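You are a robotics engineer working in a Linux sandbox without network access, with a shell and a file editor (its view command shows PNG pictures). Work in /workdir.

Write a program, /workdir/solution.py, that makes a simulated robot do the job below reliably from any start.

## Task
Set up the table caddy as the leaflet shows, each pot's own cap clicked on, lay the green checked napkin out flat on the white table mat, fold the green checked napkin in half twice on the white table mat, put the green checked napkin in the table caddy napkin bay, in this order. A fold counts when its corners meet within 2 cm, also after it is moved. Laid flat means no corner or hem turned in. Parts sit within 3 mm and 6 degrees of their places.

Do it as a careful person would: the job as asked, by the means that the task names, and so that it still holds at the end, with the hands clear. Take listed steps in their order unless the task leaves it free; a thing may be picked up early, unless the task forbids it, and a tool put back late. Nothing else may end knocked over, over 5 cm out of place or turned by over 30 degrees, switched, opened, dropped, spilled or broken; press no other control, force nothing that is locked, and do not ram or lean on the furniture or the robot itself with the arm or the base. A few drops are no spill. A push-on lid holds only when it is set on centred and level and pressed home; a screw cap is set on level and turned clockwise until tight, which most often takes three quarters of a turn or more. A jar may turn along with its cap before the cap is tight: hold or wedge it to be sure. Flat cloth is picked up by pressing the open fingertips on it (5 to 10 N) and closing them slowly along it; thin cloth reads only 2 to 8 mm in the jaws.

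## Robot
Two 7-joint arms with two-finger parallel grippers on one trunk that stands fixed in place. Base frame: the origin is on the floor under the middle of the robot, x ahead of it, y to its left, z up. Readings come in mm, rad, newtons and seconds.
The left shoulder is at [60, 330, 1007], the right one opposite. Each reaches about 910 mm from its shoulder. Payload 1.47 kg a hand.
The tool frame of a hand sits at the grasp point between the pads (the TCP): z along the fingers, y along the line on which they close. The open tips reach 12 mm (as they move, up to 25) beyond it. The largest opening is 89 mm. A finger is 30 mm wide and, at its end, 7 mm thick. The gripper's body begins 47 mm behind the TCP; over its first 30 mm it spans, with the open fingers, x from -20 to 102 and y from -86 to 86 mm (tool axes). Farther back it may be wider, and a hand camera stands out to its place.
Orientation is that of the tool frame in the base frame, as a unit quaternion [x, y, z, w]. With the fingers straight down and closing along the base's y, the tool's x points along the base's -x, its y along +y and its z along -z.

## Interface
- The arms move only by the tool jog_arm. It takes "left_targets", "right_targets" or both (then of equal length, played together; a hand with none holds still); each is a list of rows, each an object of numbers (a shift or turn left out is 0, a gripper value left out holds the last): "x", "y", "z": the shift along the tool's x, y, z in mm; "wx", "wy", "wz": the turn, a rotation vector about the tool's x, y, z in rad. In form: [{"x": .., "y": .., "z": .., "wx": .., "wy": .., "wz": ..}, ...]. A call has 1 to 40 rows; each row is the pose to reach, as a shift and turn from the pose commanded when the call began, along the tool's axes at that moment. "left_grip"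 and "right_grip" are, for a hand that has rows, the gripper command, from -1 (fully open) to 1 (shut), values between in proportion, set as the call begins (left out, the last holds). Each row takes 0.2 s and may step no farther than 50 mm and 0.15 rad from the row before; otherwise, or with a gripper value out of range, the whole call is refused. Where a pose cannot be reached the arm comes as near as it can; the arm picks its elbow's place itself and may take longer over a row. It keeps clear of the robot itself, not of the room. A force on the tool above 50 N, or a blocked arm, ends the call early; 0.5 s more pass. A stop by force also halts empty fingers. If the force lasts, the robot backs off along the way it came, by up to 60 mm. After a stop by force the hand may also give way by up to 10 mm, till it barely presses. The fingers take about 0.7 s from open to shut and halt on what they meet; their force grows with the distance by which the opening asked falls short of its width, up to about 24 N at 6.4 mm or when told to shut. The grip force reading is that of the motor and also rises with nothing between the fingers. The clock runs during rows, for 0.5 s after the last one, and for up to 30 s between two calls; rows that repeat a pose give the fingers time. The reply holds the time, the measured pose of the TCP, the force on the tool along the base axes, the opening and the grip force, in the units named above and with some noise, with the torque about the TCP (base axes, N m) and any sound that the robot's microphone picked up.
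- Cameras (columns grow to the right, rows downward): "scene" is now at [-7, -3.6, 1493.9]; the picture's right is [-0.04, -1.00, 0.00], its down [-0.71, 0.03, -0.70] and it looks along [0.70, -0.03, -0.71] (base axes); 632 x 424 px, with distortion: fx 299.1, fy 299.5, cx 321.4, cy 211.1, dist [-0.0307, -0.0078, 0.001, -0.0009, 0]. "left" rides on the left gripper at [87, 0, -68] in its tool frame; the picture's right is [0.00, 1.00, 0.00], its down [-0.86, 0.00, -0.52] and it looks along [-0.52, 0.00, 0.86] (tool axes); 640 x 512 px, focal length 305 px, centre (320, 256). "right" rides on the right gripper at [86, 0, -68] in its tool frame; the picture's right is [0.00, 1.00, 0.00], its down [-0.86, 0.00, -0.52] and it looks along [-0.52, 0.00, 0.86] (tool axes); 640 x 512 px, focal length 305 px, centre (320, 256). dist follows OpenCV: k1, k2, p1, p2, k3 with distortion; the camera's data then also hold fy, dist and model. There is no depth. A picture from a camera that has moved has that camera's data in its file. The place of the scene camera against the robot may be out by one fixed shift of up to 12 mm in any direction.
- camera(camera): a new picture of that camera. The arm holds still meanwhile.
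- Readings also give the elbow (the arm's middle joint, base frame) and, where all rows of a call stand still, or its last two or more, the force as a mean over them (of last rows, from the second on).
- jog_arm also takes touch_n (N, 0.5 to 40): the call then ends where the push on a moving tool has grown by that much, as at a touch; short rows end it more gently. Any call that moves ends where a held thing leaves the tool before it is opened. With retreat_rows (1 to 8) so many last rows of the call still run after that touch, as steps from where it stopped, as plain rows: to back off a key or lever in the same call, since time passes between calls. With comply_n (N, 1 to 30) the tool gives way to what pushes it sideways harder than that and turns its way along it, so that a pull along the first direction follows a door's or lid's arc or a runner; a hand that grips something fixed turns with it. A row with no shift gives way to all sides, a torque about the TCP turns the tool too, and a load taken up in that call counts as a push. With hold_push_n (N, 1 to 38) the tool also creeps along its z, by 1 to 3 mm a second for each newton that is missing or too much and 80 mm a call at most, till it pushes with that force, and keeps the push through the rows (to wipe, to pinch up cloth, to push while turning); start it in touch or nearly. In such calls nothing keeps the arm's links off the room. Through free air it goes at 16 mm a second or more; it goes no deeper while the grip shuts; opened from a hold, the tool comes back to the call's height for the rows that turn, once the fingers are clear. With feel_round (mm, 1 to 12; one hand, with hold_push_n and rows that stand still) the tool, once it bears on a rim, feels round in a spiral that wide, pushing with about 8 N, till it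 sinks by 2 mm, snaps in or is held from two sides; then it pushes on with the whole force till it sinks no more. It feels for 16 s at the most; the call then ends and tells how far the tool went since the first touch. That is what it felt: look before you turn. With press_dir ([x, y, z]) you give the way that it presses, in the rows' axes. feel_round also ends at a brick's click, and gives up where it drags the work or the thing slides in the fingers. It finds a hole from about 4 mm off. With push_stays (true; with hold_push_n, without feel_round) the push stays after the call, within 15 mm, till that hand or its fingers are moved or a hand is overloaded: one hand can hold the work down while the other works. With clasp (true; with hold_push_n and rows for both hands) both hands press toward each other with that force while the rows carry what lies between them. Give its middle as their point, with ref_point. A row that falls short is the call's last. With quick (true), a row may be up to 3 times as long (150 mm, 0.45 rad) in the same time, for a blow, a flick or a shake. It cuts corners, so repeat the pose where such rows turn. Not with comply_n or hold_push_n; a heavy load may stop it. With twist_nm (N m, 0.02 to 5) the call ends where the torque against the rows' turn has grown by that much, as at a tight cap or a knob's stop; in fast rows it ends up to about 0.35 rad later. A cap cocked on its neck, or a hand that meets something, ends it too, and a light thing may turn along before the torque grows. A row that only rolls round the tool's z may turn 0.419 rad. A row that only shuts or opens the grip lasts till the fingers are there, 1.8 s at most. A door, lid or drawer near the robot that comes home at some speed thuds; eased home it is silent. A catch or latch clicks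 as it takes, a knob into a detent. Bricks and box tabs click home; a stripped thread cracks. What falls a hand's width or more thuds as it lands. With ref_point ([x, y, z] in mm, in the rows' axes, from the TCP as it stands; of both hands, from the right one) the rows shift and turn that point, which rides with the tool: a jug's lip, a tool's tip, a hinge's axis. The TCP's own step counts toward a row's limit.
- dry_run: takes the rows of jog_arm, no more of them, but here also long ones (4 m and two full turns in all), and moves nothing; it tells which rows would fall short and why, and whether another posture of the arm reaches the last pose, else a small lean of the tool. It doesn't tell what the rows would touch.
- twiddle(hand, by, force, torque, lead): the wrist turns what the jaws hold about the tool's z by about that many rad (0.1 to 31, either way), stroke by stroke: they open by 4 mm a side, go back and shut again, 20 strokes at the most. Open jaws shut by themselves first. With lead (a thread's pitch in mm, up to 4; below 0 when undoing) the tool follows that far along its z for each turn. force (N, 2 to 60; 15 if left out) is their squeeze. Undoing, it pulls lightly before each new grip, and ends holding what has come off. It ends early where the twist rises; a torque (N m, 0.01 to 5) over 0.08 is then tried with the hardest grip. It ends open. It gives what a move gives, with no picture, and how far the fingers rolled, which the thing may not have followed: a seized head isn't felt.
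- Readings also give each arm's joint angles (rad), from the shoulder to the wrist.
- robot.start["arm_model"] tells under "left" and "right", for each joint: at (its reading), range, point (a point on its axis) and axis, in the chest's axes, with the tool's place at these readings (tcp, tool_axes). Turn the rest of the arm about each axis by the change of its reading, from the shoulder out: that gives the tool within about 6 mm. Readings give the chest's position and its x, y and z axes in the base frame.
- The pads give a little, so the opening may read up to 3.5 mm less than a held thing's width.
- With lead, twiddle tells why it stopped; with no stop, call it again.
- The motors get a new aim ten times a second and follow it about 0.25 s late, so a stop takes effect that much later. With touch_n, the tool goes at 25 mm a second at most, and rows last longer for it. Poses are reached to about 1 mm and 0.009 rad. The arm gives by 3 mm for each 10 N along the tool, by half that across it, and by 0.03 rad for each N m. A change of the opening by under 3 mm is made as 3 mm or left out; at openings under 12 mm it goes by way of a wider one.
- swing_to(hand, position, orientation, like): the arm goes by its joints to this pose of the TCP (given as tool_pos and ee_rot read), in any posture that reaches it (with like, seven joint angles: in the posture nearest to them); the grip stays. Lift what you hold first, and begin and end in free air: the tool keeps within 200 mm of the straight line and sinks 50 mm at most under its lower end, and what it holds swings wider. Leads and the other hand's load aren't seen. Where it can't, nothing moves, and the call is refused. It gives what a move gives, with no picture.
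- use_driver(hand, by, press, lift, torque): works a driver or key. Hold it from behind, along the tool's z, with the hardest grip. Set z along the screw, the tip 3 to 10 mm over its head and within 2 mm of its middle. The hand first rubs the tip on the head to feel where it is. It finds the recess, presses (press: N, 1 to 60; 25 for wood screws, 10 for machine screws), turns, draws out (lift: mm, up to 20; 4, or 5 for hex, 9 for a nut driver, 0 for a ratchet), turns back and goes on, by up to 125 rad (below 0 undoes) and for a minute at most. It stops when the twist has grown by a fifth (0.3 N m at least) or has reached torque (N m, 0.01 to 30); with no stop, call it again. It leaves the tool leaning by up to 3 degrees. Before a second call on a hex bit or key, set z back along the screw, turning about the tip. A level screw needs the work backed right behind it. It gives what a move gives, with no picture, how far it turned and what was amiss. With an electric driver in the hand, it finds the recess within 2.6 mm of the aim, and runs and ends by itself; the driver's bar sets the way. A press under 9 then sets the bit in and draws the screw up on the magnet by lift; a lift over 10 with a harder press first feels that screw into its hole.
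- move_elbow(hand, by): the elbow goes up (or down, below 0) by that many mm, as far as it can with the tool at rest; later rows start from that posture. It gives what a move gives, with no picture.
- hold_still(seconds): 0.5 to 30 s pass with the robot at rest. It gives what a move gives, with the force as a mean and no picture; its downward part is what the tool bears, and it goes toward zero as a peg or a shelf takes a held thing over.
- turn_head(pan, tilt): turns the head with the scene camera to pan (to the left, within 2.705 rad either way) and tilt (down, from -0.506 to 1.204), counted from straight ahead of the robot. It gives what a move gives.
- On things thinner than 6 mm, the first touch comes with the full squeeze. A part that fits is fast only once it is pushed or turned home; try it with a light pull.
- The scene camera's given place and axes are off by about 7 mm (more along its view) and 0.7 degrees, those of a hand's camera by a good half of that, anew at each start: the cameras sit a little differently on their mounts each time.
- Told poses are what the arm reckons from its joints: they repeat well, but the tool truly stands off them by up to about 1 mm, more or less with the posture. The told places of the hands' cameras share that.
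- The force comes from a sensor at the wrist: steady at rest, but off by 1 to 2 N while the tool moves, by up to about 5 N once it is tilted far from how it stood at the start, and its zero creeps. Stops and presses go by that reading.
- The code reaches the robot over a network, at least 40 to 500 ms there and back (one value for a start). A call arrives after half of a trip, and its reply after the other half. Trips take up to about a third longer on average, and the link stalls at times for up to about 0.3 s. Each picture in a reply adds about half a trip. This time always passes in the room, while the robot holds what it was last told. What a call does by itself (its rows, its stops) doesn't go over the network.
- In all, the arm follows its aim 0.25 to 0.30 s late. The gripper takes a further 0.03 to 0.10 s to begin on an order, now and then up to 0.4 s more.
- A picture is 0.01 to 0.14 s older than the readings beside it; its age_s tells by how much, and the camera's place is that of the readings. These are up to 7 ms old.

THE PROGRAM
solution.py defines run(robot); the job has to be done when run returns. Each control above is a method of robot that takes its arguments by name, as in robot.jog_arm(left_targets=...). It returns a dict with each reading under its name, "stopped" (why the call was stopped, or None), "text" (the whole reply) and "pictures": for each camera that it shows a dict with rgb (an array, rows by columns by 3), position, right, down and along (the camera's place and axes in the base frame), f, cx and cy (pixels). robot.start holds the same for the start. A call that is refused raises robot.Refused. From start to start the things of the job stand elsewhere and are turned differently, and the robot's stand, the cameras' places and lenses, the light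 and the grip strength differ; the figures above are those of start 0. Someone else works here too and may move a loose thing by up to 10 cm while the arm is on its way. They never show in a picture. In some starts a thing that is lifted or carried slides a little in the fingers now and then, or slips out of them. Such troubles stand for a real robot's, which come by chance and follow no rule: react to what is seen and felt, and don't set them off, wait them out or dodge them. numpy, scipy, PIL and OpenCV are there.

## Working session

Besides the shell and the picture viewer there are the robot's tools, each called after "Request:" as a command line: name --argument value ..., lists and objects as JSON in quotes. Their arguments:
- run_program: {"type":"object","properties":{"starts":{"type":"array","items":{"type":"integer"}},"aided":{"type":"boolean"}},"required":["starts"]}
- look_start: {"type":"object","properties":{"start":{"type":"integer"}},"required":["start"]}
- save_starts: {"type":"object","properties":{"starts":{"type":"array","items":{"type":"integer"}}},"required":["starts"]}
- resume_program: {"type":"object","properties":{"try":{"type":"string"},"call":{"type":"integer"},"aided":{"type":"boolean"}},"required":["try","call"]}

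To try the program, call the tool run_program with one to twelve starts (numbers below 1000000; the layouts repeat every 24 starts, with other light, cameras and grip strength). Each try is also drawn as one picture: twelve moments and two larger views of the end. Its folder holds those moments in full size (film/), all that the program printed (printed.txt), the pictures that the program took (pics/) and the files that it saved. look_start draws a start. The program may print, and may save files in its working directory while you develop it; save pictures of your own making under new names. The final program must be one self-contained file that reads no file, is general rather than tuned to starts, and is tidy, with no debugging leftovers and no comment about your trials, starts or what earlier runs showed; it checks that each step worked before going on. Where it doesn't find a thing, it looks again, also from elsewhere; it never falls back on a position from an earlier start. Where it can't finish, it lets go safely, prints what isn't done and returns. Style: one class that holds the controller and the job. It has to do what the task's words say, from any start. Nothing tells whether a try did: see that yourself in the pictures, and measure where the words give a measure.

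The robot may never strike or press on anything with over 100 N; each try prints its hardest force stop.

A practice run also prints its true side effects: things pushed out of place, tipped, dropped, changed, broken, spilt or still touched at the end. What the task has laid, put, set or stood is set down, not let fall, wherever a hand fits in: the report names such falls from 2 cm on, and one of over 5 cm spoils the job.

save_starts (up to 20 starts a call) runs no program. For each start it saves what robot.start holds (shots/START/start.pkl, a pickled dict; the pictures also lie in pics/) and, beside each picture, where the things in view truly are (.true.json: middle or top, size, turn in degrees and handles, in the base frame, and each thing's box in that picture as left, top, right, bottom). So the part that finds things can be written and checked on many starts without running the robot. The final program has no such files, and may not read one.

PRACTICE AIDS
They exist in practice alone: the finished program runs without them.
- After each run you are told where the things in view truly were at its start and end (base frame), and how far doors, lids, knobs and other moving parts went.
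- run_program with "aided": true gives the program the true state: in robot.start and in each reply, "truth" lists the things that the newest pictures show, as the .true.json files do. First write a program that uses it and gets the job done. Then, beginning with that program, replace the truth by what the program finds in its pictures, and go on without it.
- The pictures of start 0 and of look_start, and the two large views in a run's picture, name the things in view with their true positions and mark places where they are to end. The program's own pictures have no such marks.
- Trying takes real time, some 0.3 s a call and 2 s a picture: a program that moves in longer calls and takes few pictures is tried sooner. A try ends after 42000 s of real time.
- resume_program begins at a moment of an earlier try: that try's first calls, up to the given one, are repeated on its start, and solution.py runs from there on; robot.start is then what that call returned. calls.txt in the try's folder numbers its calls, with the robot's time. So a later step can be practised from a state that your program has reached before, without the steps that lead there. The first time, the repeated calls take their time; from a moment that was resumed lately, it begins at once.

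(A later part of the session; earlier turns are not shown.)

```bash
cd /workdir; ls; wc -l src/*.py; cat dev/c11.py
```

```text
__pycache__
dev
old
pics
runs
shots
solution.py
src
start0
tools
view
  125 src/a_head.py
  144 src/b_arms.py
  210 src/c_sight.py
  357 src/d_caddy.py
  155 src/e_cloth_sight.py
  116 src/f_cloth_hands.py
  290 src/g_napkin.py
   64 src/z_job.py
 1461 total
# whole job with variants of relaxing the hanging napkin, then a forced redo from the bay, capped in time
class Enough(Exception): pass
def main(job):
    k = which(job.robot); mock = type(job.robot).__name__ == 'Mock'
    log('   VAR', k, k % 4)
    if mock: job.stretch = lambda most: (Dev.stretch(job, most), 300)[1]
    try:
        if mock: job.park(LEFT); job.swing(RIGHT, job.view_from((660, -340, 1060), -70)); job.survey()
        else: job.set_up_caddy()
    except RuntimeError: log('>>> Trouble: CADDY GIVEN UP'); job.let_go(); job.park(RIGHT)
    lay, call, t0 = job.lay_toward_robot, job.call, job.state['time']
    def relax(v):
        here = [job.at(h) for h in HANDS]; apart = gap(*here) - 3; y = (here[0][1] + here[1][1]) / 2
        def tilted(a):
            return [pose((700, y + SIDE[h] * apart / 2 * np.cos(np.radians(a))), 1105 - SIDE[h] * apart / 2 * np.sin(np.radians(a)), 90) for h in HANDS]
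        if v == 1: job.call('hold_still', seconds=25)
        if v == 2: job.carry_cloth([tilted(a) for a in (16, -13, 10, -6, 3, 0)], 30)
        if v == 3: job.carry_cloth([tilted(20)], 30); job.call('hold_still', seconds=1.5); job.carry_cloth([tilted(0)], 30)
        if v in (2, 3): job.carry_cloth([here])
    def varied(): relax(k % 4); lay()
    def timed(name, **a):
        if name == 'camera' and job.state['time'] > t0 + 600: call(name, **a); raise Enough()
        return call(name, **a)
    job.lay_toward_robot, job.call = varied, timed
    if mock:
        job.find_mat(); job.take_far_corners(job.see_napkin(job.mat)[1])
        for v in (1, 2, 3): relax(v)
        job.lay_toward_robot(); return
    try:
        job.attempt(job.do_napkin, 10); log('   DONE'); log('   ROUND')
        job.attempt(job.do_napkin, 10); log('   DONE')
    except (Enough, RuntimeError): log('   ENOUGH')
```

```bash
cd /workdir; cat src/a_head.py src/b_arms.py
```

```text
"""Set up the table caddy, then spread the napkin, fold it twice and lay it in the caddy's bay.

Lengths are in mm and angles in degrees, in the robot's base frame. A hand's pose is
[x, y, z, yaw, lean x, lean y]: the place of its closed fingertips, the heading of its camera
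side, and the way and angle that the fingers point off straight down.
"""
from contextlib import suppress

import cv2
import numpy as np
from scipy.ndimage import gaussian_filter1d, median_filter
from scipy.optimize import least_squares
from scipy.spatial.transform import Rotation

STEPS = ('set up the caddy', 'lay the napkin flat', 'fold it twice', 'put it in its bay')

LEFT, RIGHT = 'left', 'right'
HANDS = (LEFT, RIGHT)
SIDE = {LEFT: 1, RIGHT: -1}
SHOULDER = {LEFT: np.array([60., 330., 1007.]), RIGHT: np.array([60., -330., 1007.])}
UPPER_ARM, FOREARM, WRIST_OFFSET, WRIST_TO_TIP = 297.7, 351.2, 76., 271.
TIP = 24.                        # from the TCP to the closed fingertips
CAMERA = np.array([86., 0., -68. - TIP])
WIDE = 89.
PARK = {LEFT: (680, 390, 900), RIGHT: (600, -330, 960)}
UP = np.array([0., 0., 1.])

# Heights of the table, the parts board, the caddy's floor, its wells' rim and a fitted cap's foot.
TABLE, BOARD, FLOOR, RIM, CAP_SEAT = 740., 748., 746., 762., 797.
WELL_PITCH, WELLS_TO_BAY, BAY = 66., 134., 200.
MAT, NAPKIN, STRIPE = 380., 333., 9.         # the mat's and the napkin's side, a pale stripe's width
HALF = NAPKIN / 2
COLOURS = ('white', 'red', 'green')          # salt, pepper, picks: the leaflet's order, left to right
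CAP_HOLES = {'white': (8, 7.3), 'red': (8, 7.3), 'green': (1, 9.)}   # count, distance from the middle

# Taking cloth by its faces: how far it hangs over the table's edge, and how the hands come at it.
HEM_OVERHANG, CREASE_OVERHANG, SCOOP_TILT, SCOOP_OPENING = 26., 23., 50, 52
SPLAY = {LEFT: 0, RIGHT: 16}
SCOOP_POSTURE = {LEFT: [1.1, 0.6, -0.7, 2.6, 0.1, -0.7], RIGHT: [1.2, 0.6, -0.55, 2.5, 0., -0.7]}
LOWER_TIP = [(-35, 30), (-35, -32), (-15, -28), (-5, -16), (-4, 4)]   # its way, from the table's edge
TAB_FALL = 31.                   # how far beyond the fingertips such a hem comes to lie
HEM_RELEASE = [(9, 0, 8), (25, 0, 16), (25, 0, 45), (-30, 0, 110)]     # the open fingers' way, which tips it forward
PINCH_OPENING, PEEL_OPENING = 44, 36         # to pinch up cloth, and to pinch up its top layer alone

# Round things as convex pieces, each a list of rings (radius, height).
NECK = [[(15, 49.8), (15, 58.4), (13.6, 60)], [(11.9, 60)]]
SHAPES = {
    'pot': [[(17.4, 0), (17.9, 1), (17.9, 49.8)]] + NECK,
    'sunk pot': [[(17.9, RIM - FLOOR), (17.9, 49.8)]] + NECK,
    'cap': [[(18, 0), (17.6, 12.1), (16.1, 14)], [(16.1, 14)]],
    'well': [[(18.6, 0)]],
}
WAIST = {'pot': 30., 'cap': 7.}  # from a part's foot to its middle
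HOLD = {'pot': 27., 'cap': 2.}   # and to the fingertips that hold it
YAWS = (-70, 150)                # the hand's headings at the wells
CIRCLE = np.array([[np.cos(a), np.sin(a), 0] for a in np.linspace(0, 2 * np.pi, 48, endpoint=False)])

# The table as a grid of places to search.
CELL = 2.
GRID = np.stack(np.meshgrid(np.arange(440, 1020, CELL), np.arange(-680, 560, CELL), indexing='ij'), -1)


def unit(v):
    return np.asarray(v, float) / max(np.linalg.norm(v), 1e-9)


def gap(a, b):
    """Distance between two places, seen from above."""
    return float(np.hypot(a[0] - b[0], a[1] - b[1]))


def heading(v):
    return float(np.degrees(np.arctan2(v[1], v[0])))


def toward(angle):
    return np.array([np.cos(np.radians(angle)), np.sin(np.radians(angle))])


def wrap(angle, period=360):
    return (angle + period / 2) % period - period / 2


def tipped(axis):
    """The shortest turn from straight up to an axis."""
    return Rotation.from_rotvec(np.arccos(np.clip(axis[2], -1, 1)) * np.r_[toward(heading(axis) + 90), 0])


def pose(xy, z, yaw, lean=(0, 0)):
    return np.array([xy[0], xy[1], z, yaw, lean[0], lean[1]], float)


def moved(q, shift):
    return q + np.r_[shift, np.zeros(len(q) - len(shift))]


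def raised(q, dz):
    return moved(q, dz * UP)


def attitude(q):
    """The tool frame's orientation at a pose."""
    return (Rotation.from_rotvec([q[5], -q[4], 0], degrees=True)
            * Rotation.from_euler('xz', [180, q[3]], degrees=True))


class CaddyJob:
    """Drives both arms through the job. A step that goes wrong raises RuntimeError and is tried again."""

    def __init__(self, robot):
        self.robot = robot
        self.state = dict(robot.start)
        self.done = 0                    # how many of the job's steps are done
        self.heard_snap = False
        self.mount = np.zeros(6)         # how the right camera sits off its told place
        self.caddy = None                # (middle well, heading from the wells into the bay)
        self.slots = ['well'] * 3        # what tops each well: 'well', 'sunk pot' or 'cap'
        self.parts = {}                  # (kind, colour): foot of a part that is still loose
        self.board_yaw = 0.
        self.carried = None              # (foot in the tool frame, where it was taken from)
        self.mat = self.edge = None      # the mat's middle, the x of the table's front edge
        self.napkin = None               # its corners as last seen: near and far, each left and right
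        self.loose_end = None            # where a corner of it was last left lying
        self.layered = False             # whether it may lie in layers
        self.relays = 0                  # how often in a row it was laid again from its far corners

    # ------------------------------------------------------------------ arms

    def call(self, name, **args):
        try:
            reply = getattr(self.robot, name)(**args)
        except self.robot.Refused as refusal:
            raise RuntimeError(f'{name} was refused: {refusal}') from refusal
        self.state.update(reply)
        self.heard_snap |= any('heard' in line and ('snap' in line or 'click' in line)
                               for line in reply['text'].splitlines())
        return reply

    def frame(self, hand):
        return np.array(self.state[hand + '_tool_pos'], float), Rotation.from_quat(self.state[hand + '_ee_rot'])

    def width(self, hand):
        return self.state[hand + '_grip_width']

    def at(self, hand):
        """The hand's measured pose."""
        tcp, turn = self.frame(hand)
        return self.pose_of(hand, tcp + TIP * turn.apply(UP), turn)

    @staticmethod
    def pose_of(hand, tip, turn):
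        """The pose with the fingertips at a place and the tool frame turned so."""
        fingers = turn.apply(UP)
        lean = unit(fingers[:2]) * np.degrees(np.arccos(np.clip(-fingers[2], -1, 1)))
        upright = Rotation.from_rotvec([lean[1], -lean[0], 0], degrees=True).inv() * turn
        outward = heading(tip - SHOULDER[hand])
        return pose(tip, tip[2], outward + wrap(heading(upright.apply([1, 0, 0])) - outward), lean)

    @staticmethod
    def posture(hand, q):
        """How far the wrist is from the shoulder at a pose, and how far the upper arm tips forward."""
        fingers = attitude(q).apply(UP)
        wrist = q[:3] - WRIST_TO_TIP * fingers - SHOULDER[hand]
        wrist -= WRIST_OFFSET * unit(wrist - fingers * (wrist @ fingers))
        span = np.linalg.norm(wrist)
        bend = (UPPER_ARM ** 2 + span ** 2 - FOREARM ** 2) / (2 * UPPER_ARM * span)
        return span, np.degrees(np.arccos(wrist[2] / span) - np.arccos(np.clip(bend, -1, 1)))

    def within_reach(self, hand, q, span):
        """The pose, leant outward till the arm reaches it or inward till the elbow stays in front."""
        if span is None:
            return q
        q = q.copy()
        offset = q[:3] - SHOULDER[hand]
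        outward = unit(offset[:2])
        most = 74 + heading([np.linalg.norm(offset[:2]), offset[2]])
        while self.posture(hand, q)[0] > span and q[4:] @ outward < most:
            q[4:] += 0.5 * outward
        while self.posture(hand, q)[1] < 26.2 and self.posture(hand, q)[0] < span - 3 and q[4:] @ outward > -40:
            q[4:] -= 0.5 * outward
        return q

    def rows_along(self, paths, step, span):
        """Tool frames, a row apart, along each hand's list of poses; span None keeps their leans."""
        def frames(poses):
            return {h: (q[:3] - TIP * attitude(q).apply(UP), attitude(q)) for h, q in poses.items()}

        def pieces(a, b, length, angle):
            return int(np.ceil(max(max(np.linalg.norm(b[h][0] - a[h][0]) / length,
                                       (a[h][1].inv() * b[h][1]).magnitude() / angle, 1e-6) for h in a)))

        here = {h: self.at(h) for h in paths}
        knots = [{h: self.frame(h) for h in paths}]
        for leg in zip(*paths.values()):
            there = {h: self.within_reach(h, q, span) for h, q in zip(paths, leg)}
            count = max(pieces(frames(here), frames(there), step, 0.14),
                        *(int(abs(there[h][3] - here[h][3]) / 8) + 1 for h in paths))
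            knots += [frames({h: self.within_reach(h, here[h] + (there[h] - here[h]) * i / count, span and span + 15)
                              for h in paths}) for i in range(1, count)] + [frames(there)]
            here = there
        rows = []
        for a, b in zip(knots, knots[1:]):
            count = pieces(a, b, min(49, 1.3 * step), 0.147)
            rows += [{h: (a[h][0] + (b[h][0] - a[h][0]) * i / count,
                          a[h][1] * Rotation.from_rotvec((a[h][1].inv() * b[h][1]).as_rotvec() * i / count))
                      for h in paths} for i in range(1, count + 1)]
        return rows

    def jog(self, rows, grip, **options):
        """Play rows of tool frames in one call; grip is the opening that all its hands take."""
        for hand in rows[0]:
            tcp, turn = self.frame(hand)
            steps = [np.r_[turn.inv().apply(row[hand][0] - tcp), (turn.inv() * row[hand][1]).as_rotvec()] for row in rows]
            options[hand + '_targets'] = [dict(zip(('x', 'y', 'z', 'wx', 'wy', 'wz'), s.tolist())) for s in steps]
            if grip is not None:
                options[hand + '_grip'] = 1 - 2 * grip / WIDE
        return self.call('jog_arm', **options)['stopped']

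    def move(self, paths, grip=None, step=48, span=605, wait=0, **options):
        """Take the hands through their poses in free air, after so many rows of waiting for the grip."""
        rows = [{h: self.frame(h) for h in paths}] * wait + self.rows_along(paths, step, span)
        for first in range(0, max(len(rows) - 1, 1), 39):
            stopped = self.jog(rows[first:first + 40], grip, **options)
            if stopped:
                raise RuntimeError(f'a move was stopped: {stopped}')
        if any(np.linalg.norm(self.frame(h)[0] - rows[-1][h][0]) > 30 for h in paths):
            raise RuntimeError('a move fell short')

    def shift(self, shifts, rows=1, grip=None, **options):
        """Shift the hands in straight lines; returns why the call ended early, if it did."""
        start = {h: self.frame(h) for h in shifts}
        return self.jog([{h: (start[h][0] + np.asarray(shifts[h], float) * i / rows, start[h][1]) for h in shifts}
                         for i in range(1, rows + 1)], grip, **options)

    def grip(self, hand, opening):
        self.shift({hand: 0 * UP}, grip=opening)

    def rise(self, hands, z, grip=None):
        """Take the hands straight up to at least this height."""
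        for _ in range(3):
            lacking = {h: max(z - self.at(h)[2], 0) * UP for h in hands}
            most = max(shift[2] for shift in lacking.values())
            if most < 5 or not self.shift(lacking, int(most / 40) + 1, grip):
                return

    def press_down(self, hand):
        """Straight down, in the hand's tool axes."""
        return self.frame(hand)[1].inv().apply(-UP).tolist()

    def swing(self, hand, q, like=None):
        """Go to a pose by the joints, ending near the given joint angles, else with the elbow up and in front."""
        if like is None:
            q = self.within_reach(hand, q, 605)
            outward = heading(q[:3] - SHOULDER[hand])
            like = [-SIDE[hand] * np.radians(outward), 0.4, 0, 1.4, 0, 1.0, SIDE[hand] * np.radians(wrap(q[3] - outward))]
        try:
            self.call('swing_to', hand=hand, position=(q[:3] - TIP * attitude(q).apply(UP)).tolist(),
                      orientation=attitude(q).as_quat().tolist(), like=like)
        except RuntimeError:
            self.move({hand: [q]}, span=None)

    def park(self, hand):
        self.swing(hand, pose(PARK[hand], PARK[hand][2], 0))

    def withdraw(self, hand):
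        """Open the hand and take it out of the way."""
        self.grip(hand, 58)
        self.rise([hand], 880)
        self.park(hand)
```

```bash
cd /workdir; cat src/e_cloth_sight.py src/f_cloth_hands.py
```

```text
    # ------------------------------------------------------------------ finding the mat and the napkin

    def look_down(self, place):
        """A picture from over a place, or from as near to it as the right hand gets."""
        view = self.view_from(np.r_[np.clip(place, (560, -250), (700, 130)), 1130], 45)
        try:
            self.move({RIGHT: [view]}, WIDE, span=618)
        except RuntimeError:
            self.swing(RIGHT, view)
        return self.look()

    def find_mat(self):
        """Find the middle of the mat and, before it, the table's front edge."""
        for place in ((660, 80), (700, -40), (600, 130)):
            pic = self.look_down(place)
            plan, shown = self.plan_view(pic, pic['log'], TABLE)
            red, green, blue = np.moveaxis(plan, 2, 0)
            shown &= green < red + 0.1
            wood, bright = np.percentile((blue - red)[shown], 20), np.percentile(green[shown], 90)
            white = (blue - red > wood + 0.3) & (green > bright - 0.45)
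            size = int(MAT / CELL) | 1
            fits = cv2.blur((white - 0.5) * shown, (size, size), borderType=cv2.BORDER_CONSTANT)
            mat = GRID.reshape(-1, 2)[fits.argmax()]
            x, y = np.arange(-100, -12, 0.5) + mat[0] - MAT / 2, np.arange(-MAT / 2, MAT / 2, 4) + mat[1]
            points = np.stack(np.meshgrid(x, y, TABLE), -1)[:, :, 0]
            points = points[self.in_view(pic, points).all(1)]
            if fits.max() > 0.25 and len(points) > 10:
                steps = np.diff(gaussian_filter1d(self.sample(pic['log'], self.project(pic, points)), 2, axis=1), axis=1)
                self.mat, self.edge = mat, x[np.median(np.linalg.norm(steps, axis=2), axis=0).argmax()] + 0.25
                return
        raise RuntimeError('the mat was not found')

    def green_outline(self, pic):
        """The rim of the largest green patch, anticlockwise, and the share of it that is hidden; or None."""
        plan, shown = self.plan_view(pic, pic['log'][..., 1] - pic['log'][..., 0], TABLE + 3)
        cap = self.slot(COLOURS.index('green'), 'cap') + 7 * UP
        behind = pic['eye'] + (cap - pic['eye']) * (TABLE - pic['eye'][2]) / (cap[2] - pic['eye'][2])
        for spot in np.linspace(cap, behind, 4):
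            plan[np.linalg.norm(GRID - spot[:2], axis=2) < 26] = 0
        shown &= GRID[..., 0] > self.edge - 30
        if np.sum(shown & (plan > 0.12)) < 500:
            return None
        green = shown & (plan > max(np.percentile(plan[shown & (plan > 0.12)], 75) - 0.24, 0.025))
        green = cv2.morphologyEx(green.astype(np.uint8), cv2.MORPH_OPEN, np.ones((3, 3)))
        green = cv2.morphologyEx(green, cv2.MORPH_CLOSE, cv2.getStructuringElement(cv2.MORPH_ELLIPSE, (13, 13)))
        rim = max(cv2.findContours(green, cv2.RETR_EXTERNAL, cv2.CHAIN_APPROX_NONE)[0], key=cv2.contourArea)
        if cv2.contourArea(rim) * CELL ** 2 < 0.06 * NAPKIN ** 2:
            return None
        rows, columns = rim[:, 0, 1], rim[:, 0, 0]
        return GRID[rows, columns], 1 - cv2.erode(shown.astype(np.uint8), np.ones((5, 5)))[rows, columns].mean()

    def see_napkin(self, place):
        """A picture of the whole napkin and its outline; looks from elsewhere if it isn't at the place."""
        others = [self.mat, self.mat + (0, 200), self.mat - (150, 0), self.bay()]
        best = None
        while True:
            pic = self.look_down(np.subtract(place, (20, 15)))
            found = self.green_outline(pic)
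            if found and (best is None or found[1] < best[2]):
                first, best = best is None, (pic, *found)
                if first and found[1] > 0.2:
                    place = found[0].mean(0)
                    continue
            if best:
                return best[:2]
            if not others:
                raise RuntimeError('the napkin was not found')
            place = others.pop(0)

    @staticmethod
    def inner_point(outline):
        """A point well inside an outline."""
        middles = (outline + np.roll(outline, len(outline) // 2, axis=0))[::4] / 2
        return max(middles, key=lambda point: cv2.pointPolygonTest(outline.astype(np.float32), tuple(point), True))

    @staticmethod
    def walk(outline, start, distance):
        """The point of an outline that far from its point near start, anticlockwise if above 0."""
        ahead = np.roll(outline, -np.argmin(np.linalg.norm(outline - start, axis=1)), axis=0)[::1 if distance > 0 else -1]
        return ahead[np.argmax(np.linalg.norm(ahead - start, axis=1) >= abs(distance))]

    def tips(self, outline):
        """The outline's tips as (place, direction they point in), the most promising first."""
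        middle, found = outline.mean(0), []
        for tip in cv2.convexHull(outline.astype(np.float32))[:, 0].astype(float):
            out = tip - (self.walk(outline, tip, 45) + self.walk(outline, tip, -45)) / 2
            found.append((np.linalg.norm(out) + 0.1 * gap(tip, middle) + 8 * unit(out)[0], tip, heading(out)))
        found.sort(key=lambda entry: -entry[0])
        return [(tip, way) for i, (_, tip, way) in enumerate(found) if all(gap(tip, other) > 40 for _, other, _ in found[:i])]

    @staticmethod
    def extremes(outline):
        """An outline's outermost points: near and far, each left and right."""
        return outline[(outline @ np.array([[-1, -1, 1, 1], [1, -1, 1, -1]])).argmax(0)].reshape(2, 2, 2)

    def stripe_merit(self, pic, hem, outward):
        """Above 0 where a pale stripe of the check seems to run along outside the green at these points."""
        offsets = np.arange(-42, 14.)
        points = hem[:, None] + offsets[:, None] * outward
        colours = np.median(self.sample(pic['log'], self.project(pic, np.dstack([points, np.full(points.shape[:2], TABLE + 2)]))), axis=0)
        stripe, band, beyond = colours[colours[offsets < -5, 0].argmax()], colours[offsets == 5][0], colours[-1]
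        return min(0.17, np.abs(band - beyond).max()) - np.abs(band - stripe).max()

    def corners(self, pic, outline):
        """A four-cornered outline's near and far corners, each left and right, and how far each is cut off."""
        box = cv2.boxPoints(cv2.minAreaRect(outline.astype(np.float32))).astype(float)
        box = box[np.argsort([heading(corner - box.mean(0)) for corner in box])]
        lines, merits = [], []
        for a, b in zip(box, np.roll(box, -1, axis=0)):
            length, along = gap(a, b), unit(b - a)
            outward = np.array([along[1], -along[0]])
            s, d = (outline - a) @ along, (outline - a) @ outward
            steps = np.arange(22, length - 21, 3.)
            depth = median_filter([d[np.abs(s - step) < 2.5].max() for step in steps], 7) + CELL / 2
            merits.append(self.stripe_merit(pic, a + steps[:, None] * along + depth[:, None] * outward, outward))
            for end in (steps < 80, steps > length - 80):
                slope, offset = np.polyfit(steps[end], depth[end], 1)
                normal = unit(outward - slope * along)
                lines.append((*normal, normal @ (a + offset * outward)))
        striped = np.array(merits) > np.maximum(np.roll(merits, 2), 0)    # never two opposite sides
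        pairs = np.roll(np.c_[lines, STRIPE * striped.repeat(2)], 1, axis=0).reshape(4, 2, 4)
        green, whole = (np.linalg.solve(pairs[..., :2], pairs[..., 2:3] + k * pairs[..., 3:])[..., 0] for k in (0, 1))
        cut = np.linalg.norm(green[:, None] - outline, axis=2).min(1)
        return whole[[[3, 0], [2, 1]],], cut[[[3, 0], [2, 1]],]

    @staticmethod
    def is_rectangle(outline):
        short, long = sorted(cv2.minAreaRect(outline.astype(np.float32))[1])
        return short > 0.7 * HALF and cv2.contourArea(outline.astype(np.float32)) > 0.7 * short * long

    def inspect(self, place, width, length, slack=40, cut=40):
        """Find the corners of the napkin, which has to lie there as such a rectangle. Returns the picture and outline."""
        pic, outline = self.see_napkin(place)
        if self.is_rectangle(outline):
            self.napkin, cuts = self.corners(pic, outline)
            widths, lengths = (np.linalg.norm(np.diff(self.napkin, axis=axis), axis=2) for axis in (1, 0))
            if max(np.abs(widths - width).max(), np.abs(lengths - length).max()) < slack and cuts.max() < cut:
                return pic, outline
        raise RuntimeError('the napkin does not lie as it should')

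    def check_fold(self, pic, outline, z, longest, cut):
        """Check by the folded napkin's whole rim, pale stripes included, that no layer stands out or is tucked in."""
        plan, shown = self.plan_view(pic, pic['log'][..., 1] - pic['log'][..., 0], z)
        green = cv2.fillPoly(np.zeros(plan.shape, np.uint8), [np.rint((outline - GRID[0, 0]) / CELL).astype(np.int32)[:, ::-1]], 1)
        beyond = cv2.distanceTransform(1 - green, cv2.DIST_L2, 3) * CELL
        ground, stripe = np.median(plan[shown & (beyond > 14) & (beyond < 22)]), np.percentile(plan[green > 0], 12)
        whole = green | ((plan > (ground + stripe) / 2) & (beyond < 16))
        whole = cv2.morphologyEx(cv2.morphologyEx(whole, cv2.MORPH_CLOSE, np.ones((5, 5))), cv2.MORPH_OPEN, np.ones((3, 3)))
        rim = max(cv2.findContours(whole, cv2.RETR_EXTERNAL, cv2.CHAIN_APPROX_NONE)[0], key=cv2.contourArea)
        rim = rim[:, 0].astype(np.float32) * CELL
        box = cv2.minAreaRect(rim)
        cuts = np.linalg.norm(cv2.boxPoints(box)[:, None] - rim, axis=2).min(1)
        if abs(min(box[1]) - HALF - 3) > 11 or max(box[1]) > longest or cuts.max() > cut:
            raise RuntimeError("the folded napkin's corners do not meet")

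    # ------------------------------------------------------------------ handling cloth

    @staticmethod
    def standing(xy, yaw, lean):
        """The pose that stands the fingertips on the table."""
        q = pose(xy, TABLE + 1, yaw, lean)
        return raised(q, np.abs(attitude(q).as_matrix()[2, :2]) @ (15, 7))

    def leans(self, hand, xy, way, span=614):
        """The leans along a given way with which the fingers reach a place on the table, the least first."""
        return [lean for lean in sorted(range(-25, 58), key=abs)
                if self.posture(hand, self.standing(xy, way, lean * toward(way)))[0] < span]

    def least_lean(self, hand, xy, way):
        leans = self.leans(hand, xy, way) or self.leans(hand, xy, way, 620) or self.leans(hand, xy, way, 628)
        if not leans or xy[0] < self.edge + 5:
            raise RuntimeError('the napkin is out of reach')
        return leans[0]

    def hover(self, spots, opening):
        self.move({h: [raised(q, 85), raised(q, 14)] for h, q in spots.items()}, opening, span=640)

    def press_on(self, hands, force):
        """Stand the hands' fingertips on the cloth under them. Returns the options that keep up the push."""
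        for hand in hands:
            self.shift({hand: -40 * UP}, touch_n=3.5)
        push = {'hold_push_n': force, 'press_dir': unit(np.mean([self.press_down(h) for h in hands], axis=0)).tolist()}
        self.shift({h: 0 * UP for h in hands}, 3, **push)
        return push

    def pinch(self, spots, opening=PINCH_OPENING):
        """Pinch up the cloth at each hand's (place, yaw), in a ridge along that yaw; after a miss, farther in."""
        middle = np.mean([xy for xy, _ in spots.values()], axis=0)

        def stand(hand, inset):
            xy, yaw = spots[hand]
            xy, outward = xy + inset * unit(middle - xy), heading(xy - SHOULDER[hand][:2])
            yaw = outward + np.clip(wrap(yaw - outward), -150, 150)
            return self.standing(xy, yaw, self.least_lean(hand, xy, yaw) * toward(yaw))

        self.hover({h: stand(h, 0) for h in spots}, opening)
        for hand in spots:
            for inset in (0, 7, 14):
                if inset:
                    self.rise([hand], TABLE + 40)
                    self.hover({hand: stand(hand, inset)}, opening)
                self.shift({hand: 0 * UP}, grip=0, **self.press_on([hand], 7))
                if self.holds_cloth(hand):
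                    break
        self.shift({h: 25 * UP for h in spots}, 2, 0)
        self.check_cloth(spots)

    def holds_cloth(self, hand):
        return 0.8 <= self.width(hand) < 22

    def check_cloth(self, hands):
        if not all(self.holds_cloth(hand) for hand in hands):
            raise RuntimeError('the napkin is not in the fingers')

    def drag(self, paths):
        """Slide the cloth over the table under the fingertips."""
        self.hover({h: path[0] for h, path in paths.items()}, 0)
        push = self.press_on(paths, 6)
        paths = {h: [raised(q, self.at(h)[2] - path[0][2]) for q in path[1:]] for h, path in paths.items()}
        self.move(paths, step=14, span=None, **push)
        self.rise(paths, TABLE + 85)

    def slide(self, ends, way, yaws):
        """Slide the cloth from one place to another under each hand, the fingers leaning a given way."""
        lean = max(self.least_lean(h, xy, way) for h in ends for xy in ends[h]) * toward(way)
        self.drag({h: [self.standing(xy, yaws[h], lean) for xy in ends[h]] for h in ends})

    @staticmethod
    def abreast(x, y, z, apart, yaws):
        """Poses for both hands side by side."""
        return [pose((x, y + SIDE[hand] * apart / 2), z, yaw) for hand, yaw in zip(HANDS, yaws)]

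    def carry_cloth(self, pairs, step=48, span=605):
        """Take both hands, with the cloth in them, through pairs of poses."""
        self.move(dict(zip(HANDS, zip(*pairs))), step=step, span=span)
        self.check_cloth(HANDS)

    def stretch(self, most):
        """Draw the hands apart till the cloth is taut. Returns how far apart they are then."""
        between = self.at(LEFT)[:3] - self.at(RIGHT)[:3]
        each = (most - np.linalg.norm(between)) / 2
        self.shift({h: SIDE[h] * each * unit(between) for h in HANDS}, int(each / 5), touch_n=3)
        self.check_cloth(HANDS)
        return gap(self.at(LEFT), self.at(RIGHT))

    def slanted(self, hand, place, tilt, splay, yaw, turn=0):
        """A pose whose pads keep a hem level and along y, the fingers tipped forward and splayed left; then turned."""
        return self.pose_of(hand, np.array(place, float), Rotation.from_euler('xyz', [splay, -tilt, turn], degrees=True)
                            * Rotation.from_euler('xz', [180, yaw], degrees=True))

    def scoop(self, places):
        """Take the hem that hangs over the table's edge by its faces, with each hand at its (y, splay, yaw)."""
        lower_tip = np.array(LOWER_TIP) + (self.edge, TABLE)
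        paths = {}
        for hand, (y, splay, yaw) in sorted(places.items(), reverse=True):
            tips = lower_tip + SCOOP_OPENING / 2 * toward(SCOOP_TILT) + (4 - splay / 4) * toward(SCOOP_TILT - 90)
            paths[hand] = [self.slanted(hand, (x, y, z), SCOOP_TILT, splay, yaw) for x, z in tips]
            self.swing(hand, raised(paths[hand][0], 70), SCOOP_POSTURE[hand] + [0.6 + SIDE[hand] * np.radians(yaw)])
        self.move({h: path[:1] for h, path in paths.items()}, SCOOP_OPENING, span=None)
        self.move({h: path[1:] for h, path in paths.items()}, step=12, span=None)
        self.shift({h: 0 * UP for h in places}, grip=0)
        self.check_cloth(places)

    def lay_down(self, hand):
        """Trail the cloth that hangs from one hand onto the mat and let go of it."""
        self.move({hand: [pose(self.at(hand), 1150, self.at(hand)[3])]
                   + [pose(self.mat + (dx, dy), z, 60) for dx, dy, z in
                      ((10, -115, 1190), (0, -90, 1130), (-50, 10, 1020), (-125, 160, 775))]})
        self.loose_end = self.at(hand)[:2] + (0, 50)
        self.withdraw(hand)
```

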